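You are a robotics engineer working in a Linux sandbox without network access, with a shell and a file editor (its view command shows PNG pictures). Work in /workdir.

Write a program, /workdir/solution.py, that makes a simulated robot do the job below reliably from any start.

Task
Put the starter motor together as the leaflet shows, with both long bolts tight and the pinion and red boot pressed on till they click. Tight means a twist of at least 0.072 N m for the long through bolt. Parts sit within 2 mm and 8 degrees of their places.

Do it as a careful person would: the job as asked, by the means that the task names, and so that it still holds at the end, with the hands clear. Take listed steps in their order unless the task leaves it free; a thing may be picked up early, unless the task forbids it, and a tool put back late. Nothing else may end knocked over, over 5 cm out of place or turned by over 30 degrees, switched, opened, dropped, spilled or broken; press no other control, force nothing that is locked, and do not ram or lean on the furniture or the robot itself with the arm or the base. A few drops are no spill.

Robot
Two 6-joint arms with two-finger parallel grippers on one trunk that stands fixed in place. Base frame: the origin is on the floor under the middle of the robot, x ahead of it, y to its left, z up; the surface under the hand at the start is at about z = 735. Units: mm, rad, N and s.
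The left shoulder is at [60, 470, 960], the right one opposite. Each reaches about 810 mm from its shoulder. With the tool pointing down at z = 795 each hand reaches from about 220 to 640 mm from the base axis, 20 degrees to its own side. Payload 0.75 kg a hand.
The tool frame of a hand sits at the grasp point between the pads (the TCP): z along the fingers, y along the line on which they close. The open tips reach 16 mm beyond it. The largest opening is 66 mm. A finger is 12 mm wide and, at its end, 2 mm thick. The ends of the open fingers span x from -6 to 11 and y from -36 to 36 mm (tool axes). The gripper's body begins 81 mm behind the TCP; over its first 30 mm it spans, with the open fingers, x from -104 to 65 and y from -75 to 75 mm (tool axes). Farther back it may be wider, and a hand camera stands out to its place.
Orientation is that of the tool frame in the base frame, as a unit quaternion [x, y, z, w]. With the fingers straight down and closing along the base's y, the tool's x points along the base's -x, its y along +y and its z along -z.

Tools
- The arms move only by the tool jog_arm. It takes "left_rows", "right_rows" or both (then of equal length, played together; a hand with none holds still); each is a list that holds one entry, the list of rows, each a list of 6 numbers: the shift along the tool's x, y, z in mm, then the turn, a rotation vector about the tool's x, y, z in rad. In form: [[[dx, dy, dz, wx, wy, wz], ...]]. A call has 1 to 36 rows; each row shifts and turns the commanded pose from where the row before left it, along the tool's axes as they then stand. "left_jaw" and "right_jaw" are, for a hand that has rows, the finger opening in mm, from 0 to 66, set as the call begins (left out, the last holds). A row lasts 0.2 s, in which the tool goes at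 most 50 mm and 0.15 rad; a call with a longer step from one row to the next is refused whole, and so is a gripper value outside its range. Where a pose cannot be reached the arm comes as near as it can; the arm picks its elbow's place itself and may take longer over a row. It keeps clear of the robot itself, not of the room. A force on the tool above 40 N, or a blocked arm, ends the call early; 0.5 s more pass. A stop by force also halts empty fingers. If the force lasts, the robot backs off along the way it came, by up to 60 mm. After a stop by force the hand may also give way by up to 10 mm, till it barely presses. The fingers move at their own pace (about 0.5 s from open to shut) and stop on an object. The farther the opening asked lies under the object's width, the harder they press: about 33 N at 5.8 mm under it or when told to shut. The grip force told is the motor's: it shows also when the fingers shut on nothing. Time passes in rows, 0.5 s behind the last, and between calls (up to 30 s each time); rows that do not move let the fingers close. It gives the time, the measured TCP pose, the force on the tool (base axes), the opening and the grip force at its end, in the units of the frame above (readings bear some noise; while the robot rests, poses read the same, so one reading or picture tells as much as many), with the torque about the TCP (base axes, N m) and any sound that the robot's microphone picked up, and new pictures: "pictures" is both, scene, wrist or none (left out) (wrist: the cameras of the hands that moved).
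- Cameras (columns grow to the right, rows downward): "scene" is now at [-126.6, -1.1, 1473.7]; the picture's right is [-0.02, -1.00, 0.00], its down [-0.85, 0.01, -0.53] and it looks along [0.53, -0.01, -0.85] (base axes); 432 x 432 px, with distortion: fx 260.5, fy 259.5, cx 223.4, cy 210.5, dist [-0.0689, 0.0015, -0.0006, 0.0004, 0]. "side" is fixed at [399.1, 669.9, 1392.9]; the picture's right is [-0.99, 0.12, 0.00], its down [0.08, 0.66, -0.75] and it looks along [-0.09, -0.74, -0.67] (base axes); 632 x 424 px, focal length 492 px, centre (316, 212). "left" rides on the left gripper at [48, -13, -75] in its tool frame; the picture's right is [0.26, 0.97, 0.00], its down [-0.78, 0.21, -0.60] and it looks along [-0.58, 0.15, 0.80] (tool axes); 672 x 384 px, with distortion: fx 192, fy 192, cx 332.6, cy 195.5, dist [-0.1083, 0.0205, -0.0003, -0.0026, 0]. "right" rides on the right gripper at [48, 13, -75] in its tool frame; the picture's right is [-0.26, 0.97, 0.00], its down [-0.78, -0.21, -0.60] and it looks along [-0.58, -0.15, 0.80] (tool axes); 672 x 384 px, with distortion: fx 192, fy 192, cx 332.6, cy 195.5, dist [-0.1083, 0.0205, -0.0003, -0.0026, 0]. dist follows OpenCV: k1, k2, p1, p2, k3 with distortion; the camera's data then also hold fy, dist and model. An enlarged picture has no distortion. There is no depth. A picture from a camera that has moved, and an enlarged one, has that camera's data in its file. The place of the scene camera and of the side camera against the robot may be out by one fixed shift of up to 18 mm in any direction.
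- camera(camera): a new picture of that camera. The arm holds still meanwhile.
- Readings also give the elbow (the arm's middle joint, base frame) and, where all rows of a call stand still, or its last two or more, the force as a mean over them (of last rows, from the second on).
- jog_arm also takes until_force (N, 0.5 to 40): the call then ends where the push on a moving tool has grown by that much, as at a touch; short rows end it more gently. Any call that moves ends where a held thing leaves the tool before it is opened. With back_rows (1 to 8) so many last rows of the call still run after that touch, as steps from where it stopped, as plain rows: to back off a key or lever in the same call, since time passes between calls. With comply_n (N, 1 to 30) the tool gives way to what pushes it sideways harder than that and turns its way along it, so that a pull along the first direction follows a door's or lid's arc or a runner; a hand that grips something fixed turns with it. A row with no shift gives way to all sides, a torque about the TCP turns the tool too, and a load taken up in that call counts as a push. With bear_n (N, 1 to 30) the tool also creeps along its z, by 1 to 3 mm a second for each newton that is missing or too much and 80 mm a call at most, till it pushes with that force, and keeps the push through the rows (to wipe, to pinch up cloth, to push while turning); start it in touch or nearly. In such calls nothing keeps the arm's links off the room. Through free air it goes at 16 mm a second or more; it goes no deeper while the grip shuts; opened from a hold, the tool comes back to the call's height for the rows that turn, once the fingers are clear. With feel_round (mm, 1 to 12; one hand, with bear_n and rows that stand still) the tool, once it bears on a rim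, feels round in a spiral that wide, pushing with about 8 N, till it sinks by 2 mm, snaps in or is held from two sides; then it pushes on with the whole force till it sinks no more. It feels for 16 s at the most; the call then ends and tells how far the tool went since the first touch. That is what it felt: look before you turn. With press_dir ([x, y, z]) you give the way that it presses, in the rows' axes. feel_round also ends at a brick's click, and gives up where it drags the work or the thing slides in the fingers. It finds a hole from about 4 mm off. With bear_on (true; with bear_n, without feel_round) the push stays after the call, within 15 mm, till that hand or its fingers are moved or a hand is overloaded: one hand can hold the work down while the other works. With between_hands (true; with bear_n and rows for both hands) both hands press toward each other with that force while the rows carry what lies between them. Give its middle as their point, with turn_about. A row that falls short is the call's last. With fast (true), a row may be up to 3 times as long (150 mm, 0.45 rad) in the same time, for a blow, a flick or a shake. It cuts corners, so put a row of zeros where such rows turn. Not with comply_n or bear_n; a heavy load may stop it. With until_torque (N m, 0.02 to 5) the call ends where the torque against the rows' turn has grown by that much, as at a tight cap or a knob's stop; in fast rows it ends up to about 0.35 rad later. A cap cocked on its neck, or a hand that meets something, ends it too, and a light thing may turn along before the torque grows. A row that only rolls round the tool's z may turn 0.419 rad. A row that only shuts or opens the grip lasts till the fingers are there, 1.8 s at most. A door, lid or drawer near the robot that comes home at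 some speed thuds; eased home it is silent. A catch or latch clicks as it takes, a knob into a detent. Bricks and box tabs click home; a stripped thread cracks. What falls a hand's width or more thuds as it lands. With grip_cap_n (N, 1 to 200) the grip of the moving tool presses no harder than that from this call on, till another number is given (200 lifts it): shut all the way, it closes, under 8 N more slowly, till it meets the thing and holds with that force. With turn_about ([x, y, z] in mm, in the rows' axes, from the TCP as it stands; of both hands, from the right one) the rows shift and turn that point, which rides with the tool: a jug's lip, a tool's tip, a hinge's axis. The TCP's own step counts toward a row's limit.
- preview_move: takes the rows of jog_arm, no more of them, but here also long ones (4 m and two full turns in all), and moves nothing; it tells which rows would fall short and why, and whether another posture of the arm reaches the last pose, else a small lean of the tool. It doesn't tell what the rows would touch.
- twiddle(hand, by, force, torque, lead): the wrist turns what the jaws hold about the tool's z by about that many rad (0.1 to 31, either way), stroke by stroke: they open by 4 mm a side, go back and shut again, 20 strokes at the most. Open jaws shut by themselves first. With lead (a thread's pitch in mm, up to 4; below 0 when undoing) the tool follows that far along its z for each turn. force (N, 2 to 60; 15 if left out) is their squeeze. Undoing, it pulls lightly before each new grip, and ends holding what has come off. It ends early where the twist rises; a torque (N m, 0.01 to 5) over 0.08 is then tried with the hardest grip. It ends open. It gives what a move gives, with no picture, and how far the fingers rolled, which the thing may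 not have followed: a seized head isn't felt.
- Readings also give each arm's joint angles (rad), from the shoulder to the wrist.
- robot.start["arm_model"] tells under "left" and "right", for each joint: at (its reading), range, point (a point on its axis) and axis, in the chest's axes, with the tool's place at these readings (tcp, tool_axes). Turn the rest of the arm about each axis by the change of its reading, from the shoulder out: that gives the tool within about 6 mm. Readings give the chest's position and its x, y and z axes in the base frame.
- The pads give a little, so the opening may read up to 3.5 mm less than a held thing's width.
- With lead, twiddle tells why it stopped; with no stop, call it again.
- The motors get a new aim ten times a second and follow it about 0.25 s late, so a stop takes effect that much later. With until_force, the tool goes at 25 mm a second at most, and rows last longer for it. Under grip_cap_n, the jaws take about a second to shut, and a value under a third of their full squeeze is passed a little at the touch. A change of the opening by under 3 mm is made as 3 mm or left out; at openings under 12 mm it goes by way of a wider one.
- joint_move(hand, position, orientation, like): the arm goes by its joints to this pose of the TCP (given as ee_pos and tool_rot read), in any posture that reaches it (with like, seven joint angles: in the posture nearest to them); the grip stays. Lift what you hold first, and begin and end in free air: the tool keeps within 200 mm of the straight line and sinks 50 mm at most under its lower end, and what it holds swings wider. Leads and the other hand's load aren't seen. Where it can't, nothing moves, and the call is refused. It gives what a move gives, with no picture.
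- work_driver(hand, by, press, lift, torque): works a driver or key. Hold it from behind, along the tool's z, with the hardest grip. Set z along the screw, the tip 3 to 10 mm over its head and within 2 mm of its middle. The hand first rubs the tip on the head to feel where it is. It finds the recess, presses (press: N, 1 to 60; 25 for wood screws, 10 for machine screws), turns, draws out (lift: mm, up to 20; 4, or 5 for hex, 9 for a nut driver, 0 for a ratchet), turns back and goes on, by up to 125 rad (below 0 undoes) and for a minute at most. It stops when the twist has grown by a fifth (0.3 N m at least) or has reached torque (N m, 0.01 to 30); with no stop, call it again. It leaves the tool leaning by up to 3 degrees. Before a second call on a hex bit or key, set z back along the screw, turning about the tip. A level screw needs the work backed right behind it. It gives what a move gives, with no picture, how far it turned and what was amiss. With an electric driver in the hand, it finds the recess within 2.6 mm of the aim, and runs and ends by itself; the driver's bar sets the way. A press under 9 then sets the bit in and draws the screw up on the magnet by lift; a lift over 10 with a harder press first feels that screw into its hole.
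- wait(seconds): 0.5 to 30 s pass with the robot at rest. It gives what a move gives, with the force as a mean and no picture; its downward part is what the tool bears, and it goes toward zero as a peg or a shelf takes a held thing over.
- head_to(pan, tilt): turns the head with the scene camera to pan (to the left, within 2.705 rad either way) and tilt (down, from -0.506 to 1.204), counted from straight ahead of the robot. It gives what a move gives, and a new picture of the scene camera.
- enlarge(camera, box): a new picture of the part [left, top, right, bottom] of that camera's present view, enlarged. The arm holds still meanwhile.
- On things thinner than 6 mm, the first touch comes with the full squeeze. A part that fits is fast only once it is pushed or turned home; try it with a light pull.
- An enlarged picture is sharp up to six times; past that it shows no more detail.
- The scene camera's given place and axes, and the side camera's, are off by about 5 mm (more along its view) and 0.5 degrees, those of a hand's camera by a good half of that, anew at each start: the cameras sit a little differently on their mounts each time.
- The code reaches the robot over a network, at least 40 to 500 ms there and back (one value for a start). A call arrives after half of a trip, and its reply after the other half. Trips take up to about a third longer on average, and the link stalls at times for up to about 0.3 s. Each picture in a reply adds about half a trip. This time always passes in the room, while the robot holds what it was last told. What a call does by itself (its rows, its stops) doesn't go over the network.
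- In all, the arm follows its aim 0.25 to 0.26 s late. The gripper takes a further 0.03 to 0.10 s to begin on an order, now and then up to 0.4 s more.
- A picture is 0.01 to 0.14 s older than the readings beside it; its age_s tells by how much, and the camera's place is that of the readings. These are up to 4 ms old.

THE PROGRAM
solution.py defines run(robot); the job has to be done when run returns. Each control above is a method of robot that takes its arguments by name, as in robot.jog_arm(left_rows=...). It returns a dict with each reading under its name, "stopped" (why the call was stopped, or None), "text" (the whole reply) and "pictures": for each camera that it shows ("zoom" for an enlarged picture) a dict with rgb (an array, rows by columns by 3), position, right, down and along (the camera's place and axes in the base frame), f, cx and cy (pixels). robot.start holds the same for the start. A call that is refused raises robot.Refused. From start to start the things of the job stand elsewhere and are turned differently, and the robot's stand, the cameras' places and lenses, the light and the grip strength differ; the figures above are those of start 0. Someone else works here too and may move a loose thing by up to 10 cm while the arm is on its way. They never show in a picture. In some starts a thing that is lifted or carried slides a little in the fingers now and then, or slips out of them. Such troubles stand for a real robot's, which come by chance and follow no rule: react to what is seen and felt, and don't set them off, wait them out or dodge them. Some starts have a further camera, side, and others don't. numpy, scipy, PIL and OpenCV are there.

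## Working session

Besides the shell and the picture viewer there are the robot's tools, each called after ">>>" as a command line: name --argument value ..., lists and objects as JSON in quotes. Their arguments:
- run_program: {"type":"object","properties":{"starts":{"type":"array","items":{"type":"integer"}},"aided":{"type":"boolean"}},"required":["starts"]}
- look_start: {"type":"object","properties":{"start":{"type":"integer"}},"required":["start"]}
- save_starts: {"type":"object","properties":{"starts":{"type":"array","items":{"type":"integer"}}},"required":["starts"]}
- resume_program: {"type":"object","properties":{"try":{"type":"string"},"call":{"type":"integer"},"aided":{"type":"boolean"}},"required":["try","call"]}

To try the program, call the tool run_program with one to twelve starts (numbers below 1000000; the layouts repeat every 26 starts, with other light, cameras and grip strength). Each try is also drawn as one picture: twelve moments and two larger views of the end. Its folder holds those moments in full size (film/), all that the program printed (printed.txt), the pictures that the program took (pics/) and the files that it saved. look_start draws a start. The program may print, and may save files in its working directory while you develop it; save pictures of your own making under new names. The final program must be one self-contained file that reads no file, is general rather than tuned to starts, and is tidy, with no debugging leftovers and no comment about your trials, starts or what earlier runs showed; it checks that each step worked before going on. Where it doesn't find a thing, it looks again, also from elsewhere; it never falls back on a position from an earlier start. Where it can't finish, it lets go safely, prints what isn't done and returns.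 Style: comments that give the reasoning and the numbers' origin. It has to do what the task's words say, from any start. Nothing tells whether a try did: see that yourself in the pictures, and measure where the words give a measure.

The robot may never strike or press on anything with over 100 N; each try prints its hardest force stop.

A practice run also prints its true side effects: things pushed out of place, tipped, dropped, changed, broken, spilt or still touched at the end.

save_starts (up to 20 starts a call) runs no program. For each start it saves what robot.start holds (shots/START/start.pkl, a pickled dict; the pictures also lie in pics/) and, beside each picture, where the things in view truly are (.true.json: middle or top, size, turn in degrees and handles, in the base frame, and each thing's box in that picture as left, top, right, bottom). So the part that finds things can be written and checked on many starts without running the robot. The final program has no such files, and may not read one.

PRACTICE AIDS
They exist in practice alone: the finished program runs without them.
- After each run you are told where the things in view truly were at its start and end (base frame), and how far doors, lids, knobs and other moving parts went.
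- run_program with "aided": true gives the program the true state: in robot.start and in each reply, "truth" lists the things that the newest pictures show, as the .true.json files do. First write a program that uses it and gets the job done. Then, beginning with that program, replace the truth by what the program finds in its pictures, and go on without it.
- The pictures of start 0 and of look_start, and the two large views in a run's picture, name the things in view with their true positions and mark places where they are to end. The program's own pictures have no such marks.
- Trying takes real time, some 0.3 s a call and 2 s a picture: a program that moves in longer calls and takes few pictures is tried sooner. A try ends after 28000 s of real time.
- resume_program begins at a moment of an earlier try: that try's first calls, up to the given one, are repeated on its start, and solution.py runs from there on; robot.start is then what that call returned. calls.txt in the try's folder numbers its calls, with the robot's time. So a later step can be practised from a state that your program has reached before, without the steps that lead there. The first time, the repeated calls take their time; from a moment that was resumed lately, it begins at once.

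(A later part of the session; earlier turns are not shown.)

```bash
cd /workdir; cat dev/rd.py; python3 dev/rd.py 65 178 980-1173 | cut -c1-190 | head -70
```

```text
"""rd.py RUN START [kinds|all] [pics]: print the notes of a try"""
exec(open('/workdir/dev/sc.py').read())
NAMES={k.name:k for k in KINDS.values()}
def view_of(e): return View(unpack(e['pic']),e['cam'])
def fmt(v):
    if isinstance(v,np.ndarray):
        if v.ndim>1: return '<%s>'%(v.shape,)
        if len(v)==6: return '[%s|%s]'%(' '.join('%.1f'%x for x in v[:3]),' '.join('%.1f'%x for x in v[3:]/DEG))
        return '[%s]'%' '.join('%.1f'%x for x in v)
    return '%.2f'%v if isinstance(v,float) else str(v)
SKIP={'state','tag','what','kind','n','t','pic','cam','tool','w','hand','world','board','held','T','solids','length'}
def line(e): return '%d %.0fs %s %s '%(e['n'],e['t'],e['what'],(e['kind'] or '').split()[-1][:5] if e['kind'] else '')+' '.join('%s'%fmt(v) if k in('change','off','miss','share','h') else '%s=%s'%(k,fmt(v)) for k,v in e.items() if k not in SKIP)
def picture(e,k=1,crop=None):
    v=view_of(e); hand=(fingers(2*(abs(e['hand'][0,1])-1.65+1.77)),e['tool'])
    if 'T' not in e: im=draw(v,[],k)
    else:
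        solids=[Placed(s,T) for n,T in e['solids'] for s in NAMES[n].solids] if 'solids' in e else NAMES[e['kind']].solids
        im=draw(v,[(solids,e['T'])],k,others=[hand],crop=crop)
    return label(im,'%d %s %.2f'%(e['n'],e['what'],e.get('share',0)))
if __name__=='__main__':
    d=loads(int(sys.argv[1]))[int(sys.argv[2])] if 0 else pickle.load(open(glob.glob('/workdir/runs/%03d_start%s/log.pkl'%(int(sys.argv[1]),sys.argv[2]))[0],'rb'))
    a,b=(map(int,sys.argv[3].split('-')) if len(sys.argv)>3 else (0,1e9)); whats=sys.argv[4].split(',') if len(sys.argv)>4 else []
    ims=[]; low=[]
    for e in d['log']:
        if not a<=e['n']<=b: continue
        if e['tag']=='note' and e['what']=='lower': low.append('%.1f(%.1f,%.1f)'%(e['h'],*e['off'])); continue
        if e['tag']=='call' and e['text'] or e['tag']=='note':
            if low: print('   lower',*low); low=[]
        if e['tag']=='call' and e['text'] and e['name']!='joint_move': print(e['n'],e['name'],e['args'],[l[:110] for l in e['text'].split('\n') if not l.startswith(('left','right','clock','chest','head','stops so'))])
        if e['tag']=='note':
            print(line(e))
            if 'pic' in e and (e['what'] in whats or 'all' in whats): ims.append(picture(e))
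    if low: print('   lower',*low)
    if ims: sheet(ims[-12:],2 if len(ims)<5 else 3,scale=1 if len(ims)<5 else .72)
981 1962s hold boot [0.0 -0.0 -0.0|-0.0 0.0 -0.0] 0.63
991 1980s locate boot 0.66
991 1980s detour boot cost=25.96 arm=right lean=48
993 2016s pregrasp boot 0.68
995 2020s grasp boot [-0.7 -0.0 -0.3]
997 2024s shut boot width=12.60
999 2026s hold boot [0.3 -0.2 -0.6|0.3 -0.2 -0.4] 0.64
1001 2033s hold boot [-0.0 0.0 -0.1|0.1 -0.4 -0.1] 0.56
1011 2055s locate boot 0.72
1011 2055s plan boot cost=8.86 arm=right lean=18
1013 2062s pregrasp boot 0.72
1019 2072s grasp boot [-0.6 -0.6 0.1]
1021 2075s shut boot width=12.00
1023 2077s hold boot [-0.2 0.0 0.0|0.1 -0.1 0.0] 0.73
1026 2088s hold boot [-0.1 -0.1 0.3|0.3 0.2 0.1] 0.72
1027 2088s motor brack [1.8 -0.8 -0.3|-0.4 -0.5 -0.2] 0.34
1028 2088s motor brack [1.0 -0.1 -0.7|0.0 0.0 0.3] 0.40
1029 2088s motor brack [-0.5 0.3 0.6|0.1 0.3 -0.6] 0.30
1029 2088s trouble  why=the motor is not where it was
1034 2110s found brack [-0.7 0.1 -0.4|-0.2 0.3 0.1] 0.55
1037 2121s hold boot [-0.0 -0.0 0.0|0.0 -0.0 0.0] 0.72
1038 2121s motor brack [-0.4 0.1 0.1|-0.1 -0.2 -0.7] 0.33
1039 2121s motor brack [-0.6 0.4 -0.5|0.0 -0.2 -0.3] 0.40
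1040 2121s motor brack [0.7 -0.4 0.5|-0.2 -0.4 -0.4] 0.33
1040 2121s trouble  why=the motor is not where it was
1045 2142s found brack [0.1 -0.5 0.5|-0.3 0.0 0.3] 0.54
1047 2147s hold boot [0.1 0.1 -0.3|-0.1 -0.2 -0.0] 0.73
1057 2165s locate boot 0.71
1057 2165s plan boot cost=8.47 arm=right lean=18
1059 2172s pregrasp boot 0.72
1064 2180s grasp boot [0.4 0.2 0.2]
1066 2183s shut boot width=12.60
1068 2185s hold boot [-0.1 0.0 0.1|-0.2 -0.1 -0.1] 0.73
1071 2195s hold boot [-0.1 -0.0 0.2|-0.0 0.1 -0.0] 0.71
1072 2195s motor brack [-0.3 0.0 -0.3|-0.3 -0.0 -0.2] 0.30
1073 2195s motor brack [0.5 0.4 -0.7|-0.1 -0.3 0.1] 0.39
1074 2195s motor brack [-0.3 -0.6 0.4|-0.3 0.1 -0.5] 0.31
1074 2195s trouble  why=the motor is not where it was
1079 2217s found brack [-0.3 -0.3 0.7|-0.1 0.1 -0.1] 0.55
1083 2230s hold boot [-0.1 -0.0 0.0|0.1 -0.0 0.0] 0.71
1084 2230s motor brack [1.0 -0.6 -0.1|-0.5 -0.8 -0.6] 0.34
1085 2230s motor brack [0.1 -0.3 -0.3|-0.0 -0.2 -0.2] 0.39
1086 2230s motor brack [0.6 -0.3 0.5|-0.2 -0.4 -0.5] 0.33
1086 2230s trouble  why=the motor is not where it was
1091 2251s found brack [-0.1 0.3 0.4|-0.2 0.0 0.2] 0.55
1093 2256s hold boot [0.1 0.0 -0.3|-0.0 -0.2 -0.0] 0.73
1103 2274s locate boot 0.72
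1103 2274s plan boot cost=8.50 arm=right lean=18
1105 2280s pregrasp boot 0.72
1107 2284s grasp boot [0.0 -0.6 0.4]
1109 2287s shut boot width=13.00
1111 2290s hold boot [-0.6 -0.0 0.2|-0.2 -0.1 -0.1] 0.73
1114 2300s hold boot [-0.1 -0.0 0.2|-0.1 0.1 -0.0] 0.72
1115 2300s motor brack [1.1 -0.1 0.0|-0.4 -0.7 -0.7] 0.33
1116 2300s motor brack [0.5 0.7 -0.4|0.0 -0.3 -0.2] 0.39
1117 2300s motor brack [0.2 -0.2 0.7|-0.2 -0.1 -0.5] 0.30
1117 2300s trouble  why=the motor is not where it was
1122 2322s found brack [-0.2 -0.7 -0.0|-0.2 0.1 0.2] 0.55
1125 2333s hold boot [0.0 0.2 -0.1|-0.9 0.1 -0.3] 0.70
1126 2333s motor brack [-0.6 0.5 0.8|0.1 -0.0 -0.6] 0.32
1127 2333s motor brack [0.1 0.3 -0.3|0.0 -0.3 -0.1] 0.40
1128 2333s motor brack [-0.5 0.2 1.1|0.1 0.3 -0.4] 0.31
1128 2333s trouble  why=the motor is not where it was
1133 2355s found brack [-0.4 -0.3 0.3|-0.2 0.1 0.1] 0.55
1135 2360s hold boot [0.0 -0.2 -0.2|0.9 -0.3 0.3] 0.74
1145 2376s locate boot 0.72
1145 2376s plan boot cost=8.51 arm=right lean=18
1147 2383s pregrasp boot 0.72
1149 2387s grasp boot [-0.3 0.1 0.5]
1151 2390s shut boot width=12.80
```

```bash
cd /workdir; rm -f /tmp/a.png; python3 dev/rd.py 65 178 1026-1038 motor >/dev/null; cat src/c_view.py
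```

```text
# ---------------------------------------------------------------------------
# Pictures, and fitting a model's edges to them
# ---------------------------------------------------------------------------

def camera_pose(picture):
    axes = np.c_[picture["right"], picture["down"], picture["along"]]
    return pose(picture["position"], Rotation.from_matrix(axes).as_matrix())


class View:
    """A picture and the pose T of the camera that took it."""

    def __init__(self, picture, T=None):
        self.rgb = picture["rgb"]
        self.height, self.width = self.rgb.shape[:2]
        self.f = np.array([picture["f"], picture.get("fy", picture["f"])], float)
        self.centre = np.array([picture["cx"], picture["cy"]], float)
        self.dist = picture.get("dist")
        self.T = camera_pose(picture) if T is None else T
        self.near = []  # the bodies that ride with the camera and hide things from it
        self._slopes = {}

    @property
    def eye(self):
        return self.T[:3, 3]

    @property
    def matrix(self):
        return np.array([[self.f[0], 0, self.centre[0]], [0, self.f[1], self.centre[1]], [0, 0, 1]])

    def reduced(self, factor):
        """The same view with fewer pixels."""
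        rgb = cv2.resize(self.rgb, None, fx=factor, fy=factor, interpolation=cv2.INTER_AREA)
        (f, fy), (cx, cy) = self.f * factor, (self.centre + 0.5) * factor - 0.5
        view = View({"rgb": rgb, "f": f, "fy": fy, "cx": cx, "cy": cy, "dist": self.dist}, self.T)
        view.near = self.near
        return view

    def project(self, points):
        local = (np.asarray(points, float) - self.eye) @ self.T[:3, :3]
        xy = local[..., :2] / np.maximum(local[..., 2:], 1e-3)
        if self.dist is not None:
            k1, k2, p1, p2, k3 = self.dist
            x, y = xy[..., 0], xy[..., 1]
            r2 = np.minimum(x * x + y * y, 6.0)
            g = 1 + r2 * (k1 + r2 * (k2 + r2 * k3))
            xy = np.stack([x * g + 2 * p1 * x * y + p2 * (r2 + 2 * x * x),
                           y * g + p1 * (r2 + 2 * y * y) + 2 * p2 * x * y], -1)
        return xy * self.f + self.centre

    def rays(self, pixels):
        xy = (np.asarray(pixels, float).reshape(-1, 2) - self.centre) / self.f
        if self.dist is not None:
            xy = cv2.undistortPoints(xy[:, None], np.eye(3), np.asarray(self.dist, float))[:, 0]
        return unit(np.c_[xy, np.ones(len(xy))] @ self.T[:3, :3].T)

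    def at_height(self, pixels, z):
        rays = self.rays(pixels)
        return self.eye + rays * (z - self.eye[2]) / rays[:, 2:]

    def mask(self, body, others=()):
        """The pixels that show this body."""
        solids, T = body
        corners = self.project(apply(T, np.vstack([solid.bounds for solid in solids])))
        low, high = (np.clip(c, 0, [self.width, self.height]).astype(int) for c in (corners.min(0), corners.max(0) + 1))
        patch = np.stack(np.meshgrid(*map(np.arange, low, high)), -1).reshape(-1, 2)
        mask = np.zeros((self.height, self.width), bool)
        for pixels in np.array_split(patch, len(patch) // 40000 + 1):
            rays = self.rays(pixels)
            seen = pixels[depth_along([body], self.eye, rays) < depth_along(others, self.eye, rays)]
            mask[seen[:, 1], seen[:, 0]] = True
        return mask

    def shows(self, points, margin=0):
        u, v = np.moveaxis(self.project(points), -1, 0)
        ahead = (np.asarray(points, float) - self.eye) @ self.T[:3, 2] > 5
        return ahead & (u >= margin) & (v >= margin) & (u < self.width - 1 - margin) & (v < self.height - 1 - margin)

    def scale(self, point):
        """Pixels per mm at a point."""
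        return self.f[0] / max((point - self.eye) @ self.T[:3, 2], 5.0)

    def slopes(self, blur):
        """The colour gradient as a tensor (xx, xy, yy). It is taken against the level midway between
        an edge's two sides, so that neither its size nor its place depends on the light. Colour
        counts double, since shading and wood grain change brightness more than hue."""
        if blur not in self._slopes:
            image, window = cv2.GaussianBlur(self.rgb.astype(np.float32), (0, 0), blur), np.ones((int(8 * blur) + 1,) * 2)
            level = cv2.blur((cv2.dilate(image, window) + cv2.erode(image, window)) / 2 + 25, (3, 3))
            gx, gy = (cv2.Scharr(image, cv2.CV_32F, *d) * (blur / 32) / level for d in ((1, 0), (0, 1)))
            gx, gy = (2 * g - g.mean(2, keepdims=True) for g in (gx, gy))
            self._slopes[blur] = np.dstack([(gx * gx).mean(2), (gx * gy).mean(2), (gy * gy).mean(2)])
        return self._slopes[blur]

    def strength(self, pixels, normals, blur):
        """How much the picture changes across edges with these normals, less
        what it changes along them. pixels: (edges, trials, 2)."""
        pixels = pixels.astype(np.float32)
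        t = cv2.remap(self.slopes(blur), pixels[..., 0], pixels[..., 1], cv2.INTER_LINEAR)
        nx, ny = normals[:, :1].astype(np.float32), normals[:, 1:].astype(np.float32)
        across = t[..., 0] * nx * nx + 2 * t[..., 1] * nx * ny + t[..., 2] * ny * ny
        along = t[..., 0] + t[..., 2] - across
        return np.sqrt(np.maximum(across - 4 * along, 0))


# A step of some 7 % in brightness gives this strength; grain stays well under it.
EDGE_LEVEL = 0.025
# A model laid on the wrong thing finds about this share of its edges.
CHANCE = 0.2


def edge_pixels(view, T, points, tangents):
    world = apply(T, points)
    pixels = view.project(world)
    run = unit(view.project(world + 0.05 * tangents @ T[:3, :3].T) - pixels)
    return pixels, np.c_[-run[:, 1], run[:, 0]]


def saturate(strength):
    return strength ** 2 / (strength ** 2 + EDGE_LEVEL ** 2)


def nearest_edges(view, pixels, normals, reach, blur):
    """For each edge point: the offset along its normal to the likeliest edge
    in the picture within about `reach` pixels, and a weight for it."""
    offsets = np.arange(-math.ceil(2.5 * reach + 1), math.ceil(2.5 * reach + 1) + 0.1, 0.5)
    s = view.strength(pixels[:, None] + offsets[None, :, None] * normals[:, None], normals, blur)
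    left, mid, right = s[:, :-2], s[:, 1:-1], s[:, 2:]
    peak = (mid > left) & (mid >= right)
    where = offsets[1:-1] + 0.25 * (left - right) / np.minimum(left - 2 * mid + right, -1e-9) * peak
    weight = peak * saturate(mid) * np.exp(-0.5 * (where / reach) ** 2)
    total = weight.sum(1) + 1e-9
    return (weight * where).sum(1) / total, total / (total + 0.3)


def best_shift(view, pixels, normals, radius, step, blur):
    """The shift of the whole outline that lays it best on edges, and its score."""
    ticks = np.arange(-math.ceil(radius / step), math.ceil(radius / step) + 1) * step
    shifts = np.stack(np.meshgrid(ticks, ticks), -1).reshape(-1, 2)
    shifts = shifts[np.linalg.norm(shifts, axis=1) <= radius + step / 2][:32000]
    score = saturate(view.strength(pixels[:, None] + shifts[None], normals, blur)).mean(0)
    return shifts[score.argmax()], score.max()


def pixel_jacobian(view, world, normals, pivot):
    """How far each edge point moves along its normal for each part of a step."""
    base = view.project(world)
    gradient = np.stack([((view.project(world + 0.01 * d) - base) * normals).sum(1) for d in (X, Y, Z)], 1) / 0.01
    return np.hstack([gradient, np.cross(world - pivot, gradient)])


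class Fit(NamedTuple):
    T: np.ndarray
    share: float  # of the model's visible edges, found in the picture
    length: float  # of those edges, in pixels
    covariance: np.ndarray

    @property
    def evidence(self):
        """Edges found count for the pose, edges missed against it."""
        return (self.share - CHANCE) * self.length


def fit_edges(solids, T, views, spread, others=(), start=4.0, anchor=None):
    """Refine the pose T of a body on the edges in the views. spread: how far
    (3 mm, 3 rad, along the world's axes) the pose may lie from the anchor; start: how many pixels."""
    anchor = T if anchor is None else anchor
    prior = np.diag(1 / np.square(spread)) if np.ndim(spread) == 1 else np.linalg.inv(spread)
    reaches = [r for r in (12.0, 8.0, 5.5, 4.0, 2.8, 2.0, 1.4, 1.0) if r <= start] + [0.8]
    for stage, reach in enumerate(reaches):
        if stage % 3 == 0:
            edges = [visible_edges(solids, T, v, 3 / v.scale(T[:3, 3]), others) for v in views]
        for _ in range(2):
            H, g, found = prior.copy(), prior @ gap(T, anchor), np.zeros(0)
            for view, (points, tangents) in zip(views, edges):
                if len(points) < 8:
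                    continue
                pixels, normals = edge_pixels(view, T, points, tangents)
                offset, weight = nearest_edges(view, pixels, normals, reach, 1.0 if reach < 3 else 2.0)
                J = pixel_jacobian(view, apply(T, points), normals, T[:3, 3])
                # Neighbouring points err together, so each counts as if 1.5 px unsure.
                w = weight / max(1.5, reach) ** 2
                H += J.T @ (J * w[:, None])
                g += J.T @ (w * offset)
                found = np.r_[found, weight]
            T = nudge(T, np.linalg.solve(H, g))
    return Fit(T, found.sum() / max(len(found), 1), 3 * len(found), np.linalg.inv(H))


def slide_to_edges(solids, T, view, radius, others=()):
    """Move T across the line of sight, by up to radius mm, to where its edges fit best."""
    scale = view.scale(T[:3, 3])
    points, tangents = visible_edges(solids, T, view, 5 / scale, others)
    if len(points) < 8:
        return T, -np.inf
    every = max(1, len(points) // 250)
    pixels, normals = edge_pixels(view, T, points[::every], tangents[::every])
    step = max(1.5, radius * scale / 30)
    shift, score = best_shift(view, pixels, normals, radius * scale, step, 2.0 if step < 3 else 3.0)
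    centre = apply(T, points.mean(0))
    old, new = view.rays([view.project(centre), view.project(centre) + shift])
    return nudge(T, np.r_[(new - old) * np.linalg.norm(centre - view.eye), 0, 0, 0]), (score - 1.5 * CHANCE) * len(points)


def match(solids, guesses, view, doubt, spread, others, keep=2, start=8):
    """The best fit that comes of these guesses, each up to `doubt` mm off across the view."""
    slid = sorted((slide_to_edges(solids, T, view, doubt, others) for T in guesses), key=lambda s: -s[1])
    best = max((fit_edges(solids, T, [view], spread, others, start) for T, _ in slid[:keep]), key=lambda fit: fit.evidence)
    return fit_edges(solids, best.T, [view], spread, others, 2)
```

View /tmp/a.png

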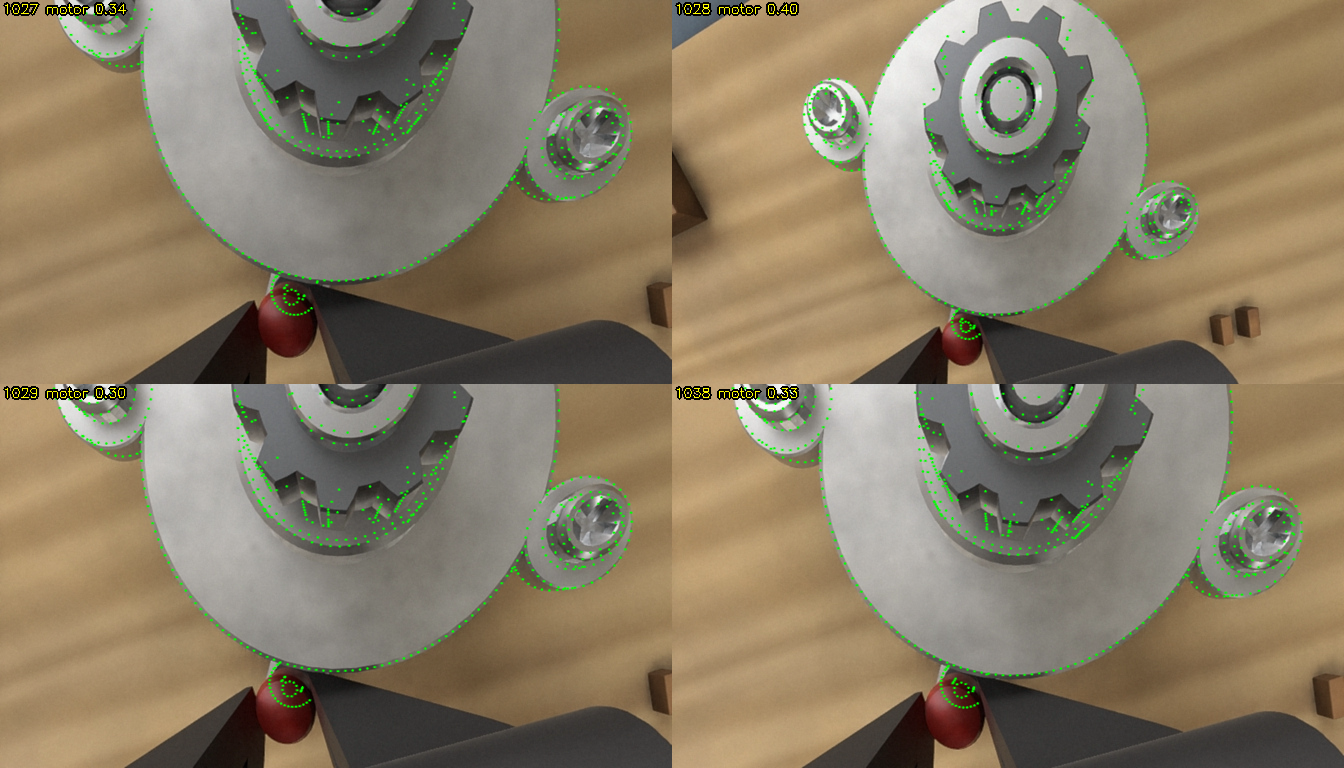

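```bash
cd /workdir; cat src/f_parts.py src/j_plan.py
```

```text
# ---------------------------------------------------------------------------
# The parts, measured on enlarged pictures. Each model stands on z = 0 the way
# up that it goes into the motor, whose axis is the bracket's z.
# ---------------------------------------------------------------------------

ENDS = "ends"


class Kind:
    """solids: the shape. paints: its colours, the most telling first. grips: (point between the
    fingertips, width, direction in which the fingers close: an angle about z, None for any, or
    ENDS for along z). fold: how many turns about z look alike (0: any)."""

    def __init__(self, name, solids, paints, grips=(), fold=0):
        self.name, self.solids, self.paints, self.grips, self.fold = name, solids, paints, grips, fold
        self.cloud = surface(solids)
        self.height = self.cloud[:, 2].max()
        self.radius = np.hypot(self.cloud[:, 0], self.cloud[:, 1]).max()
        self.middle = Z * self.height / 2
        self.outline = self.cloud[ConvexHull(self.cloud).vertices]
        self.size = max(self.radius, self.height / 2)
        self.topples = self.height > self.radius


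def standing_poses(kind):
    return [spin(yaw * DEG) for yaw in (np.arange(0, 360 / kind.fold, 14) if kind.fold else [0])]


def rest_poses(kind):
    """The turns in which a kind can rest on a flat top."""
    poses = standing_poses(kind)
    if kind.topples:
        if kind is not HOUSING:  # which is alike at both ends
            poses += [pose(axes=rot(X * math.pi)) @ R for R in poses]
        poses += [spin(yaw * DEG) @ pose(axes=rot(Y * 90 * DEG)) @ spin(roll * DEG)
                  for yaw in range(0, 360, 18 if kind.size < 30 else 9) for roll in ((0, 90) if kind.fold == 2 else (0,))]
    return poses


def turned(outline, angle):
    return np.array(outline) @ rot(Z * angle)[:2, :2].T


def only_lines(hull, wanted):
    hull.lines, hull.creases = [line for line in hull.lines if wanted(line)], []
    return hull


# Colours against the board's wood, which takes out the light: log of red over green,
# of green over blue, and of brightness; then how far hue and brightness vary with shading.
WOOD, BENCH = (0, 0, -0.1, 0.08, 0.45), (-0.34, -0.43, -0.4, 0.08, 0.45)
PAPER, SILVER, STEEL = (-0.16, -0.27, 0.45, 0.08, 0.25), (-0.16, -0.27, 0.1, 0.06, 0.5), (-0.16, -0.27, -0.5, 0.07, 0.6)
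BLACK, BROWN, COPPER = (-0.1, -0.2, -1.3, 0.2, 0.35), (0.2, -0.08, -0.3, 0.07, 0.4), (0.45, 0.1, -0.2, 0.15, 0.5)
RED, ORANGE = (0.75, -0.22, -0.4, 0.2, 0.5), (0.6, -0.03, -0.3, 0.17, 0.5)
BRASS, DARK_BRASS = (0.03, 0.36, -0.1, 0.12, 0.4), (0.3, 0.8, -0.8, 0.25, 0.6)

EAR = 34.0  # from the motor's axis to each bolt, along the bracket's y
STUD = -40.0  # the terminal stud, along the bracket's x
BOX = 14.7  # the middle of each brush box, along the holder's y

BRACKET = Kind("end bracket", [
    Lathe([(4.4, 0, 0), (30, 0, 0), (30, 10.1), (25.1, 10.1, 0), (25.1, 16.6), (24.2, 17.4), (23.05, 17.4),
           (23.05, 6.8, 0), (13.7, 6.8, 0), (13.7, 12), (11.85, 12), (11.3, 11.3), (11.3, 7.5, 0), (4.95, 7.5),
           (4.4, 6.8)]),
    Lathe([(0, 6.8, 0), (6.95, 6.8), (6.95, 10.1), (3, 10.1, 0), (3, 21.5, 0), (2, 22.5), (0, 22.5, 0)], (STUD, 0)),
    only_lines(prism([(25, -17.9), (44.1, -30), (52, -27.9), (52, 27.9), (44.1, 30), (25, 17.9)], 0, 6.45),
               lambda line: line[:, 0].max() > 26 and line[:, 2].max() > 1),
    box(-48, -26, -8, 8, 0, 6.8, False),
    *(Lathe([(2.4, 0, 0), (6.83, 0, 0), (6.83, 10.5), (4.25, 10.5), (2.4, 8.7)], (0, y)) for y in (-EAR, EAR)),
    *(Lathe([(0, 6.8, 0), (1.97, 6.8, 0), (1.97, 17.2, 0), (1.13, 18.5), (0, 18.5, 0)], (x, 0)) for x in (-18, 18)),
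    *(circle(3.27, 6.45, (44.1, y)) for y in (-20, 20))],
    [SILVER], [((0, 0, 12.5), 50.2, None)], fold=1)

BEARING = Kind("bearing", [
    Lathe([(3.97, 0, 0), (10.91, 0), (10.91, 5.95), (10.41, 6.95), (9.27, 6.95), (6.04, 6.95), (4.66, 6.95), (3.97, 6.2)])],
    [RED, SILVER], [((0, 0, 4.1), 22, None)])

HOLDER = Kind("brush holder", [
    Lathe([(11.43, 0), (22.32, 0), (22.32, 2.17), (11.43, 2.17)]),
    *(circle(2.37, 2.17, (x, 0)) for x in (-18, 18)),
    # Each box has a back, a sill, two sides and two lips.
    *(box(-6.37, 6.37, s * y0, s * y1, z0, z1) for s in (-1, 1)
      for y0, y1, z0, z1 in ((20.07, 21.21, 2.17, 9.06), (9.58, 12.09, 2, 2.22))),
    *(box(k * x0, k * 7.6, s * y0, s * y1, 2.17, 9.06) for s in (-1, 1) for k in (-1, 1)
      for x0, y0, y1 in ((6.37, 9.3, 20.53), (5.23, 8.53, 9.3)))],
    [DARK_BRASS, BROWN],
    [((0, 0, 5.5), 42.4, 90 * DEG), ((0, BOX, 5.5), 15.2, 0), ((0, -BOX, 5.5), 15.2, 0)], fold=2)

BRUSH = Kind("brush", [
    Hull([(x * (5.97 - chamfer), y * (4.88 - chamfer), z) for x in (-1, 1) for y in (-1, 1)
          for chamfer, z in ((1.15, 0), (0, 1.85), (0, 12.2))]),
    Lathe([(0, 12.2, 0), (1.59, 12.2, 0), (1.59, 12.84), (0, 12.84, 0)])],
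    [BLACK, STEEL], [((0, 0, 8), 12, 0), ((0, 0, 8), 9.8, 90 * DEG)], fold=2)

ARMATURE = Kind("armature", [
    Lathe([(0, 0, 0), (3, 0, 0), (3.82, 0.85), (3.82, 13.5, 0), (8.15, 14.9), (8.15, 25, 0), (15.1, 27.4, 0),
           (15.1, 30, 0), (17.37, 30), (17.37, 54.5), (15.1, 54.5, 0), (15.1, 57.9), (6, 60.7), (6, 64.2),
           (3.82, 64.2, 0), (3.82, 87.5), (3.05, 87.5, 0), (3.05, 98.6, 0), (2, 99.8), (0, 99.8, 0)])],
    [COPPER, STEEL], [((0, 0, 41), 35, None)])

RING = Kind("seal ring", [
    Lathe([(26.3, 0, 0), (27.9, 0, 0), (28.59, 0.8), (28.59, 2.1), (27.9, 2.9, 0), (26.3, 2.9, 0), (25.6, 2.1),
           (25.6, 0.8)])],
    # Squeezed from outside it gives and slips out, so it is taken by its wall.
    [ORANGE], [((27.1 * math.cos(a), 27.1 * math.sin(a), 0.9), 3, a) for a in np.arange(0, 360, 20) * DEG])

HOUSING = Kind("housing", [
    Lathe([(25.56, 0, 0), (27.15, 0), (27.15, 56), (25.56, 56), (25.56, 42.4, 0), (20.12, 42.4), (18.77, 40.9, 0),
           (18.77, 15.1, 0), (20.12, 13.6, 0), (25.56, 13.6, 0)])],
    [BLACK], [((0, 0, 40), 54.3, None)])

SHIM = Kind("shim", [Lathe([(4.36, 0, 0), (8.99, 0, 0), (8.99, 1.6), (4.36, 1.6)])],
            [BRASS], [((0, 0, -2.2), 18, None)])

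COVER = Kind("nose cover", [
    Lathe([(4.22, 0, 0), (24.1, 0, 0), (24.1, 4.72, 0), (28.44, 4.72), (28.44, 9.25), (12.26, 9.25, 0), (12.26, 21.4),
           (11.66, 22.1), (4.92, 22.1), (4.22, 21.4)]),
    *(Lathe([(2.61, 4.22, 0), (6.91, 4.22), (6.91, 9.9), (3.07, 9.9), (2.61, 9.45)], (0, y)) for y in (-34.15, 34.15))],
    [SILVER], [((0, 0, 12.5), 24.5, None)], fold=2)

BOLT = Kind("through bolt", [
    Lathe([(0, 0, 0), (1.9, 0, 0), (2.54, 0.6), (2.54, 69.8, 0), (4.47, 69.8), (4.47, 72.84), (3.63, 74), (2.86, 74),
           (0, 71, 0)])],
    [SILVER], [((0, 0, 69), 8.9, None)])

PINION = Kind("pinion", [
    Lathe([(3.24, 0, 0), (8.83, 0, 0), (8.83, 10.17, 0), (5.77, 10.17), (5.77, 13.22), (3.94, 13.22), (3.24, 12.6)]),
    *(only_lines(prism(turned([(8.62, -1.99), (10.92, -1.29), (10.92, 1.29), (8.62, 1.99)], k * 40 * DEG), 0, 10.17),
                 lambda line: np.hypot(line[:, 0], line[:, 1]).max() > 10) for k in range(9))],
    [STEEL], [((0, 0, 4), 21.5, None)], fold=9)

BOOT = Kind("boot", [
    Lathe([(0, 12, 0), (3.36, 12, 0), (3.36, 0.97), (4.51, 0), (7.48, 0), (7.48, 12.72), (6.65, 15, 0), (5.2, 16.8, 0),
           (3.26, 18, 0), (0, 18, 0)])],
    [RED], [((0, 0, 7), 15, None), ((0, 0, 9), 18, ENDS)])

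# The parts board, with its top at z = 0: the bolts' block, the armature's stand and the ring's rails.
BOARD_SIZE = 145, 300  # half its depth and width
BOARD = box(-BOARD_SIZE[0], BOARD_SIZE[0], -BOARD_SIZE[1], BOARD_SIZE[1], -10, 0)
FIXTURES = [box(89, 111, -266, -194, 0, 50), box(90, 120, 105, 135, 0, 16),
            box(-58, -2, 239, 243, 0, 8), box(-58, -2, 267, 271, 0, 8)]
BOARD_THICKNESS = 10.0
# Where the board's rails and holes can hold a part's foot.
RESTS = {BEARING: [(-30, 100, 8)], HOLDER: [(-30, 175, 8)], RING: [(-30, 255, 8)], SHIM: [(-30, -95, 8)],
         ARMATURE: [(105, 120, 4)], BOLT: [(100, -205, 0), (100, -255, 0)]}
# The leaflet is an A3 sheet that leans back by 25 degrees; the middle of its foot is the origin.
LEAFLET = Hull([(x, y, z) for x, z in ((-1, 0), (193, 0), (115, 270)) for y in (-215, 215)], False)


# ---------------------------------------------------------------------------
# Choosing a grasp that suits both where a part lies and where it has to go
# ---------------------------------------------------------------------------

LEANS = 0, 6, 12, 18, 24, 30, 36, 42, 45, 48, 51, 54, 57, 66, 78, 90, 102, 114, 123, 129, 135, 141
RELEASE = 5.0  # by how much the fingers open to let go
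EXTRA_MOVE = 12  # what it costs to put a part down and take it again


class Grasp(NamedTuple):
    T: np.ndarray  # the tool in the part's frame
    point: np.ndarray  # between the fingertips, in the part's frame
    width: float
    lean: float  # of the fingers from the part's axis, in degrees
    slack: float = 5.0  # the room that each open finger has

    @property
    def opening(self):
        return min(self.width + 2 * self.slack, 66)

    def holds(self, width):
        """Whether this opening is what the fingers read on the part: the pads give by up to 3.5 mm."""
        return max(self.width - 5, 0.8) < width < self.width + 2

    def cant(self, degrees):
        """Tips the part's far side up, about the place where it is held."""
        return pose(self.point, rot(unit(np.cross(Z, self.point)) * degrees * DEG)) @ pose(-self.point)

    def makeshifts(self):
        """For a tight corner: less open, and a little shallower or to one side."""
        return [self._replace(T=self.T @ pose(shift), slack=2.5)
                for shift in ((0, 0, 0), (0, 0, -1.5), (-3, 0, -0.5), (3, 0, -0.5))]


class Plan(NamedTuple):
    cost: float
    arm: Arm
    grasp: Grasp
    target: np.ndarray  # the part's pose where it is put down


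@functools.lru_cache(maxsize=None)
def grasps(kind, grips=None):
    """The fingers lean only about the line on which they close, so that their faces stay flat on the part."""
    found = []
    for point, width, direction in grips or kind.grips:
        if direction in (None, ENDS):
            turns = np.arange(0, 360, 4 if direction is ENDS else 15) * DEG
        else:
            turns = direction + np.array([0, math.pi])
        for lean in (90,) if direction is ENDS else LEANS:
            for side, turn in itertools.product((-1, 1) if lean else (1,), turns):
                axes = hand_axes(0, 0, side * 90 * DEG) if direction is ENDS else hand_axes(0, side * lean * DEG)
                axes = rot(Z * (turn - 90 * DEG)) @ axes
                # A leaning fingertip has one corner low: it goes that much higher, and a little past the middle.
                tip = point + Z * math.sin(2 * min(lean, 90) * DEG) + axes[:, 2] * [1, 1, 0] * min(3.0, 0.12 * width)
                T = pose(tip, axes) @ pose((-TIP_MIDDLE, 0, -TIP))
                if min(hull.distance(apply(inv(T), kind.cloud)).min() for hull in PALM) > 5:
                    found.append(Grasp(T, np.array(point, float), width, lean))
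    return found


def look_alikes(kind, T):
    """The poses that count as T."""
    count = kind.fold if kind.fold in (1, 2) else 24
    return [T @ spin(2 * math.pi * k / count) for k in range(count)]


def nearest_alike(kind, T, wanted):
    """Of the poses that count as T, the one that is turned most nearly as `wanted`."""
    turn = heading(inv(T) @ wanted)
    return T @ spin(turn - wrap(turn, 2 * math.pi / kind.fold) if kind.fold in (1, 2) else turn)


def approach(T):
    """The way nearest to straight up on which a part stays between the fingers of a tool at T."""
    return unit(Z - T[:3, 1] * T[2, 1])


def leeway(room, T, opening, cloud):
    """The room that the hand has on its way down to T, beyond the least it needs: the
    fingertips are placed to about 1 mm, and the palm swings a good deal more."""
    least = FAR
    for height in (0, 14, 35):
        P = pose(approach(T) * height) @ T
        least = min(least, room.clearance(P, fingers(opening), cloud) - 0.8, room.clearance(P, PALM, cloud) - 5)
        if least < 0:
            break
    return least


class Planner:
    """Plans for one part, while all else stays where it is."""

    def __init__(self, room, arms, part):
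        self.room, self.arms, self.part, self.kind = room, arms, part, part.kind
        self.cloud, self.known = room.cloud([part]), {}

    def leeway(self, T, opening):
        key = (T.round(1) + 0).tobytes(), opening
            self.known[key] = leeway(self.room, T, opening, self.cloud)

    def move(self, source, targets, rise=0.0, most_lean=180, cant=0):
        """The easiest way to take the part from source to one of the targets, coming
        down from `rise` above it; None if no one grasp will do."""
        choices = [g for g in grasps(self.kind) if g.lean <= most_lean]
        picks = source @ np.array([g.T for g in choices])
        places = np.array(targets)[:, None] @ np.array([g.cant(cant) @ g.T for g in choices])
        # The more a hand leans, the less of the part its fingers cover.
        tilts = [np.arccos(np.clip(-T[..., 2, 2], -1, 1)) for T in (picks, places)]
        leaning = sum(np.where(tilt < MOST_TILT, (tilt / (28 * DEG)) ** 2, np.inf) for tilt in tilts)
        costs = np.array([arm.strain(picks) + arm.strain(up(30) @ picks) + 1.5 * arm.strain(places)
                          + 0.5 * arm.strain(up(rise) @ places) + leaning + self.part.distrust(arm, picks)
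                          for arm in self.arms])
        if self.kind is BOLT:
            # Fingers that close toward the motor's axis keep it from swinging that way, and the camera sees its foot.
            costs += 5 * (places[..., :3, 0] * unit((places[..., :3, 3] - self.room.bracket.centre) * [1, 1, 0])).sum(-1) ** 2
        best = None
        for index in np.argsort(costs, axis=None):
            a, t, g = np.unravel_index(index, costs.shape)
            cost, grasp = costs[a, t, g], choices[g]
            if not np.isfinite(cost) or (best and cost > best.cost):
                break
            if -6 < self.leeway(picks[g], grasp.opening) < 0:
                cost, grasp = cost + 6, max(grasp.makeshifts(), key=lambda m: min(self.leeway(source @ m.T, m.opening), 1))
            spare = [self.leeway(source @ grasp.T, grasp.opening)]
            if spare[0] >= 0:
                spare.append(self.leeway(targets[t] @ grasp.cant(cant) @ grasp.T, min(grasp.width + RELEASE, 66)))
                # The soft boot sits least exactly in the fingers, so it wants more room where it is put.
                cost += (max(0, 3 - spare[0]) + max(0, (6 if self.kind is BOOT else 3) - spare[1])) / 2
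                cost += sum(max(0, 20 - off_platform(T)) / 5 for T in (picks[g], places[t, g]))
                if spare[1] >= 0 and (best is None or cost < best.cost):
                    best = Plan(cost, self.arms[a], grasp, targets[t])
        return best

    def free_spots(self, near):
        """Places on the board, the best first: with room for a leaning hand, in easy reach, and near this place."""
        grid = apply(self.room.board, [(x, y, 0) for x in range(-100, 121, 20) for y in range(-260, 261, 20)])
        cloud = self.cloud[::7]
        space = np.array([(np.linalg.norm((cloud - p)[:, :2], axis=1) - 0.6 * (cloud[:, 2] - BOARD_Z)).min() for p in grid])
        reach = np.min([np.linalg.norm((grid - arm.shoulder)[:, :2], axis=1) for arm in self.arms], axis=0)
        # The motor will grow tall, and hands will work all round it.
        space = np.minimum(space, np.linalg.norm((grid - self.room.bracket.centre)[:, :2], axis=1) - 90)
        space = np.min([space, *(wall.distance(grid) - 30 for wall in self.room.walls)], axis=0)
        cost = np.maximum(50 + self.kind.radius - space, 0) / 8 + np.maximum(reach - 480, 0) / 30 + np.maximum(340 - reach, 0) / 8
        return grid[np.argsort(cost + np.linalg.norm(grid - near, axis=1) / 100)]

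    def set_down(self, source, spot, turns):
        kind = self.kind
        return self.move(source, [pose(spot - Z * apply(R, kind.outline - kind.middle)[:, 2].min()) @ R @ pose(-kind.middle)
                                  for R in turns])

    def detour(self, near, *wish):
        """A first move to a free spot near a place, from which the part can be taken to its
        seat, or failing that be stood up. wish: the arguments of `move` from the targets on."""
        kind, best, spots = self.kind, None, []
        lying = [[R @ spin(k * 90 * DEG) for k in range(4)] for R in rest_poses(kind)[::3] if abs(R[2, 2]) < 0.5]
        # A long thing is not stood on its end.
        standing = [look_alikes(kind, R) for R in standing_poses(kind)[::2] if kind.height < 2.5 * kind.radius]
        for spot in self.free_spots(near):
            if any(np.linalg.norm(spot - other) < 70 for other in spots):
                continue
            spots.append(spot)
            for turns in standing + lying:
                first = self.set_down(self.part.T, spot, turns)
                if not first or (best and first.cost > best.cost):
                    continue
                second, further = self.move(first.target, *wish), 0
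                if not second and standing and first.target[2, 2] < 0.5:
                    second, further = self.set_down(first.target, spot, standing[0]), 2 * EXTRA_MOVE
                if second and (not best or first.cost + second.cost + further < best.cost):
                    best = first._replace(cost=first.cost + second.cost + further)
            if (best and best.cost < 12 * len(spots)) or len(spots) == 6:
                break
        return best

    def nip(self):
        """For a part that no proper grasp reaches: an arm, the opening, a tool pose with the
        part between the fingers, and one over a free spot nearer the robot; or None."""
        centre, cloud, opening = self.part.centre, self.room.cloud(), min(2 * self.kind.size + 12, 66)

        def over(place, yaw, tilt):
            return pose(place, hand_axes(yaw * DEG, tilt * DEG)) @ pose((-TIP_MIDDLE, 0, -TIP))

        turns = list(itertools.product(range(0, 360, 6), range(0, 58, 3)))
        poses = np.array([over(centre, *turn) for turn in turns])
        costs = np.array([arm.strain(poses) + arm.strain(up(30) @ poses) for arm in self.arms]).ravel()
        for index in np.argsort(costs)[:np.isfinite(costs).sum()]:
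            arm, (yaw, tilt) = self.arms[index // len(turns)], turns[index % len(turns)]
            if leeway(self.room, over(centre, yaw, tilt), opening, cloud) < 1.5:
                continue
            for length, aside in itertools.product((60, 35), (0, 30, -30, 60, -60)):
                spot = centre - rot(Z * aside * DEG) @ X * length
                spot[2] += np.diff(self.room.floor(np.array([centre, spot])))[0] + 1
                # The hand rights itself on the way, or its wrist would come straight.
                end = over(spot, yaw, max(tilt - length / 5, 0))
                if np.isfinite(arm.strain(end)) and self.leeway(end, opening) > 1.5 \
                        and np.linalg.norm((self.cloud - spot)[:, :2], axis=1).min() > self.kind.size + 8:
                    return arm, opening, over(centre, yaw, tilt), end
        return None
```

```bash
cd /workdir; cat src/g_room.py; python3 dev/rd.py 65 178 900-975 | cut -c1-170 | head -50
```

```text
# ---------------------------------------------------------------------------
# What lies where, and ways for a hand that keep clear of it
# ---------------------------------------------------------------------------

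BENCH_Z = 735.0  # the height given for the work surface; the arms are calibrated to it
BOARD_Z = BENCH_Z + BOARD_THICKNESS
PLATFORM = box(-400, 205, -700, 700, 700, 812, False)  # the robot's own base plate
STRAY = 170.0  # how far off the board a part is looked for: it may lie beside it, and be moved by 100 mm more
FAR = 30.0  # clearances beyond this are not told apart
MOST_TILT = 58 * DEG  # of a hand that grips something; beyond it the hand's body meets the bench


class Part:
    def __init__(self, kind):
        self.kind = kind
        self.T = None  # its pose, as last seen
        self.in_motor = None  # its pose in the bracket's frame, once it is fitted
        self.mishaps = []  # (arm, tool axes) of the grasps and pushes that went wrong
        self.crept = []  # of a bolt: how far it turned in each stroke since the fingers began to slip

    @property
    def body(self):
        return self.kind.solids, self.T

    @property
    def centre(self):
        return apply(self.T, self.kind.middle)

    def distrust(self, arm, T):
        """A cost for tool poses that are turned within 25 degrees of one that has gone wrong with this arm."""
        return sum(5 * ((T[..., :3, :3] * axes).sum((-1, -2)) > 2.8) for used, axes in self.mishaps if used is arm)


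def off_platform(T):
    """How far the body of a hand at T is from the robot's base plate."""
    return PLATFORM.distance(apply(T, np.vstack([hull.corners for hull in PALM]))).min()


class Room:
    def __init__(self):
        self.bracket = Part(BRACKET)
        self.parts = [self.bracket]
        self.board = None
        self.walls = [PLATFORM]
        self.fixture_cloud = surface(FIXTURES, 3.5)
        self.clutter = np.zeros((0, 3))

    def cloud(self, without=()):
        """Points on everything that stands on the bench."""
        clouds = [apply(p.T, p.kind.cloud) for p in self.parts if p.T is not None and p not in without]
        if self.board is not None:
            clouds.append(apply(self.board, self.fixture_cloud))
        return np.vstack([self.clutter] + clouds)

    def bodies(self, without=(), near=None):
        """What can hide something near this point."""
        return [(FIXTURES, self.board)] + [p.body for p in self.parts if p.T is not None and p not in without
                                           and np.linalg.norm((p.centre - near)[:2]) < 90]

    def floor(self, points):
        """The height of board or bench under each point."""
        local = apply(inv(self.board), points) * [1, 1, 0] - Z
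        return np.where(BOARD.distance(local.reshape(-1, 3)) < 0, BOARD_Z, BENCH_Z)

    def admits(self, points):
        """Whether a part can lie at these points: not in the leaflet, which shows the same parts, and not far off the board."""
        off_board = BOARD.distance(apply(inv(self.board), points) * [1, 1, 0]).min()
        return off_board < STRAY and min(wall.distance(points).min() for wall in self.walls) > -5

    def on_rest(self, kind, T):
        foot = apply(inv(self.board), T[:3, 3])
        return T[2, 2] > 0.95 and any(np.abs(foot - rest).max() < 7 and abs(foot[2] - rest[2]) < 3.5
                                      for rest in RESTS.get(kind, ()))

    def lay(self, kind, R, view, pixel):
        """The pose, turned as R, of a thing that rests with its middle on this line of sight."""
        T = pose(view.at_height(pixel, BOARD_Z + kind.size / 2)[0]) @ R @ pose(-kind.middle)
        for _ in range(3):
            points = apply(T, kind.outline)
            middle = apply(T, kind.middle)
            T = pose(view.at_height(pixel, middle[2] - (points[:, 2] - self.floor(points)).min())[0] - middle) @ T
        return T

    def lies(self, kind, view, pixel):
        """All the ways in which a kind can rest on this line of sight."""
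        turns = rest_poses(kind)
        x, y, _ = apply(inv(self.board), view.at_height(pixel, BOARD_Z + kind.size / 2)[0])
        # On the board's edge it may have tipped outward, onto the bench.
        for beyond, outward in ((abs(x) - BOARD_SIZE[0], X * np.sign(x)), (abs(y) - BOARD_SIZE[1], Y * np.sign(y))):
            if abs(beyond) < kind.radius + 8:
                hinge = np.cross(Z, self.board[:3, :3] @ outward)
                turns += [pose(axes=rot(hinge * tilt * DEG)) @ R for tilt in (18, 38) for R in standing_poses(kind)]
        return [self.lay(kind, R, view, pixel) for R in turns]

    def headroom(self, points):
        """The least distance of the points from bench, board and walls."""
        least = min(points[:, 2].min() - BENCH_Z, *(wall.distance(points).min() for wall in self.walls))
        if self.board is not None:
            least = min(least, BOARD.distance(apply(inv(self.board), points)).min())
        return least

    def clearance(self, T, hulls, cloud):
        """The least distance of these solids, carried by the tool at T, from the room and the cloud."""
        least = min(FAR, self.headroom(apply(T, np.vstack([hull.corners for hull in hulls]))))
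        local = apply(inv(T), cloud[np.abs(cloud[:, :2] - T[:2, 3]).max(1) < 220])
        for hull in hulls:
            close = local[local[:, 2] < hull.corners[:, 2].max() + least]
            close = close[((close > hull.corners.min(0) - least) & (close < hull.corners.max(0) + least)).all(1)]
            if len(close):
                least = min(least, hull.distance(close).min())
        return least

    def travel(self, arm, T, margin=14.0, jaw=None):
        """Go to T by the lowest way that keeps the margin: up, across and down."""
        # Only the hand's shape is checked, so the forearm has to stay above it.
        if angle_between(T[:3, 2], -Z) > MOST_TILT + 10 * DEG:
            raise Trouble(f"the {arm.side} hand would have to lie too flat")
        hulls = fingers(max(arm.width, jaw or 0)) + PALM + ([arm.hold.hull] if arm.hold else [])
        cloud = self.cloud()
        if jaw and jaw > arm.width + 2 and self.clearance(arm.tool, fingers(jaw), cloud) < 4:
            self.lift_clear(arm, jaw)
        start = arm.tool
        ends = [self.clearance(P, hulls, cloud) for P in (start, T)]

        def clear(angles, least):
            return all(self.clearance(arm.true_pose(q), hulls, cloud) >= least for q in angles)

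        for rise in (0, 15, 30, 50, 75, 100, 130, 170, 220):
            level = min(start[2, 3], T[2, 3]) + rise
            high = [arm.within_reach(up(level - P[2, 3]) @ P) if level > P[2, 3] + 1 else P for P in (start, T)]
            rising = [] if high[0] is start else arm.line(high[0], pace=22)
            across = arm.sweep(rising[-1] if rising else arm.q, arm.solve(high[1]))
            between = [(a + b) / 2 for a, b in zip(across, across[1:])]
            if clear(across + between, min(margin, *(end + rise / 2 - 1 for end in ends))):
                sinking = [] if high[1] is T else arm.line(T, across[-1], pace=22)
                if clear(rising, min(ends[0], margin) - 2) and clear(sinking, min(ends[1], margin) - 2):
                    return arm.follow(rising + across + sinking, jaw=jaw)
        raise Trouble(f"no clear way for the {arm.side} arm")

    def lift_clear(self, arm, jaw=0):
        """Straight up, till the fingers and what they hold are free of everything, also when opened to `jaw`."""
        hulls, cloud = fingers(max(arm.width, jaw)) + ([arm.hold.hull] if arm.hold else []), self.cloud()
        rise = next((h for h in range(18, 120, 6) if self.clearance(up(h) @ arm.tool, hulls, cloud) > 7), 120)
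        arm.go(arm.within_reach(up(rise) @ arm.tool))

    def viewpoints(self, arm, point, distance, yaws, tilts, roll=0.0, margin=20.0):
        """Tool poses that point the fingers at a place from this far off, the easiest first."""
        away = point - arm.shoulder
        poses = np.array([pose(point, hand_axes(math.atan2(away[1], away[0]) + yaw * DEG, tilt * DEG, roll * DEG))
                          @ pose((-12, 0, -TIP - distance)) for yaw in yaws for tilt in tilts])
        cost = arm.strain(poses) + [(yaw - yaws[0]) ** 2 / 900 + (tilt - tilts[0]) ** 2 / 100
                                    for yaw in yaws for tilt in tilts]
        cloud = self.cloud()
        for i in np.argsort(cost):
            if np.isfinite(cost[i]) and self.clearance(poses[i], fingers(66) + PALM, cloud) >= margin:
                yield cost[i], poses[i]

    def park(self, arm):
        """Off to its own side, out of the other arm's way and the head camera's sight."""
        place = arm.points[SHOULDER] + [260, 40 * np.sign(arm.shoulder[1]), 0]
        if np.linalg.norm(arm.tool[:3, 3] - place) > 40:
            self.travel(arm, pose(place, hand_axes(-0.3 * np.sign(arm.shoulder[1]), 0)), margin=25, jaw=None if arm.hold else 66)
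902 1777s ear bolt z=5.20 top=0.44 [0.1 -0.2 -0.0|0.4 0.6 -0.8]
903 1777s motor brack [0.6 -0.4 0.1|-0.3 -0.5 0.0] 0.54
903 1777s ear bolt z=5.20 top=0.52 [0.0 0.0 0.0|0.4 0.4 -0.1]
904 1777s head bolt angle=78.00 [0.2 -0.6 0.0|0.2 -0.1 0.0] 0.68
907 1785s nip bolt [0.3 -0.2 0.1] width=8.00 820.48
910 1802s stroke bolt twist=0.01 ended=None turned=0.70 F=[5.1 -5.4 24.0] width=8.00 y=34.00
913 1804s motor brack [0.2 -0.3 0.1|-0.8 -0.5 0.7] 0.49
913 1804s ear bolt z=5.20 top=0.49 [-0.0 -0.0 -0.1|-0.5 -0.4 -0.0]
914 1804s head bolt angle=73.50 [-0.6 0.5 0.4|0.0 -0.0 0.0] 0.57
914 1804s turned bolt by=4.50 twist=0.11
915 1809s begin  task=14
917 1816s locate pinio 0.58
917 1816s plan pinio cost=6.54 arm=right lean=30
921 1830s pregrasp pinio 0.58
924 1836s grasp pinio [-0.1 -0.1 -0.2]
926 1838s shut pinio width=20.60
928 1840s hold pinio [-0.4 -0.2 0.3|0.2 -0.2 -0.1] 0.58
930 1846s hold pinio [-0.1 -0.0 0.1|-0.1 -0.2 -0.0] 0.58
931 1846s motor brack [0.3 0.2 -0.7|0.4 0.4 0.1] 0.55
931 1846s refit armat [-0.0 0.0 0.0|-0.1 0.2 -0.0] 0.56
934 1852s hold pinio [0.1 0.0 -0.2|-0.1 0.1 0.1] 0.58
935 1852s motor brack [-0.1 0.2 -0.1|-0.0 0.0 0.0] 0.55
935 1852s refit armat [0.0 0.0 -0.0|-0.0 -0.0 -0.0] 0.32
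936 1856s settled pinio [0.5 0.3 -0.3]
   lower 8.4(0.4,0.1) 2.3(0.1,0.2) 0.9(-0.0,0.8)
945 1870s motor brack [-0.1 0.0 0.3|0.0 -0.1 -0.1] 0.55
946 1870s inspect pinio [0.0 -0.4 0.8|0.1 0.6 0.2] free=[0.0 -0.4 0.8|0.0 0.6 0.2] free_share=0.59 0.59
946 1870s plan pinio cost=2.89 arm=left lean=8.00 roll=0.00
949 1884s motor brack [-0.3 0.6 0.4|0.3 0.0 -0.2] 0.51
949 1884s refit armat [0.0 -0.0 0.0|0.2 0.0 0.0] 0.57
951 1888s motor brack [0.3 -0.3 0.3|-0.1 -0.0 -0.1] 0.52
951 1888s refit armat [-0.0 -0.0 0.0|0.2 -0.1 0.0] 0.62
955 1896s touch pinio [0.0 0.0 -0.2|-0.2 -0.1 0.0] F=[-1.6 2.3 0.6]
956 1897s touch pinio [1.2 -0.8 -0.1|-0.5 -0.4 0.2] F=[1.8 -0.8 2.8]
957 1899s press pinio push=14 F=[1.9 -3.8 14.6] z=862.93
958 jog_arm {} ['heard: snap']
958 1901s press pinio push=21 F=[0.8 -0.1 19.6] z=862.18
960 1904s begin  task=15
963 1914s locate boot 0.68
963 1914s detour boot cost=41.19 arm=right lean=90
965 1934s pregrasp boot 0.68
975 1951s grasp boot [0.1 -0.0 0.4]
```

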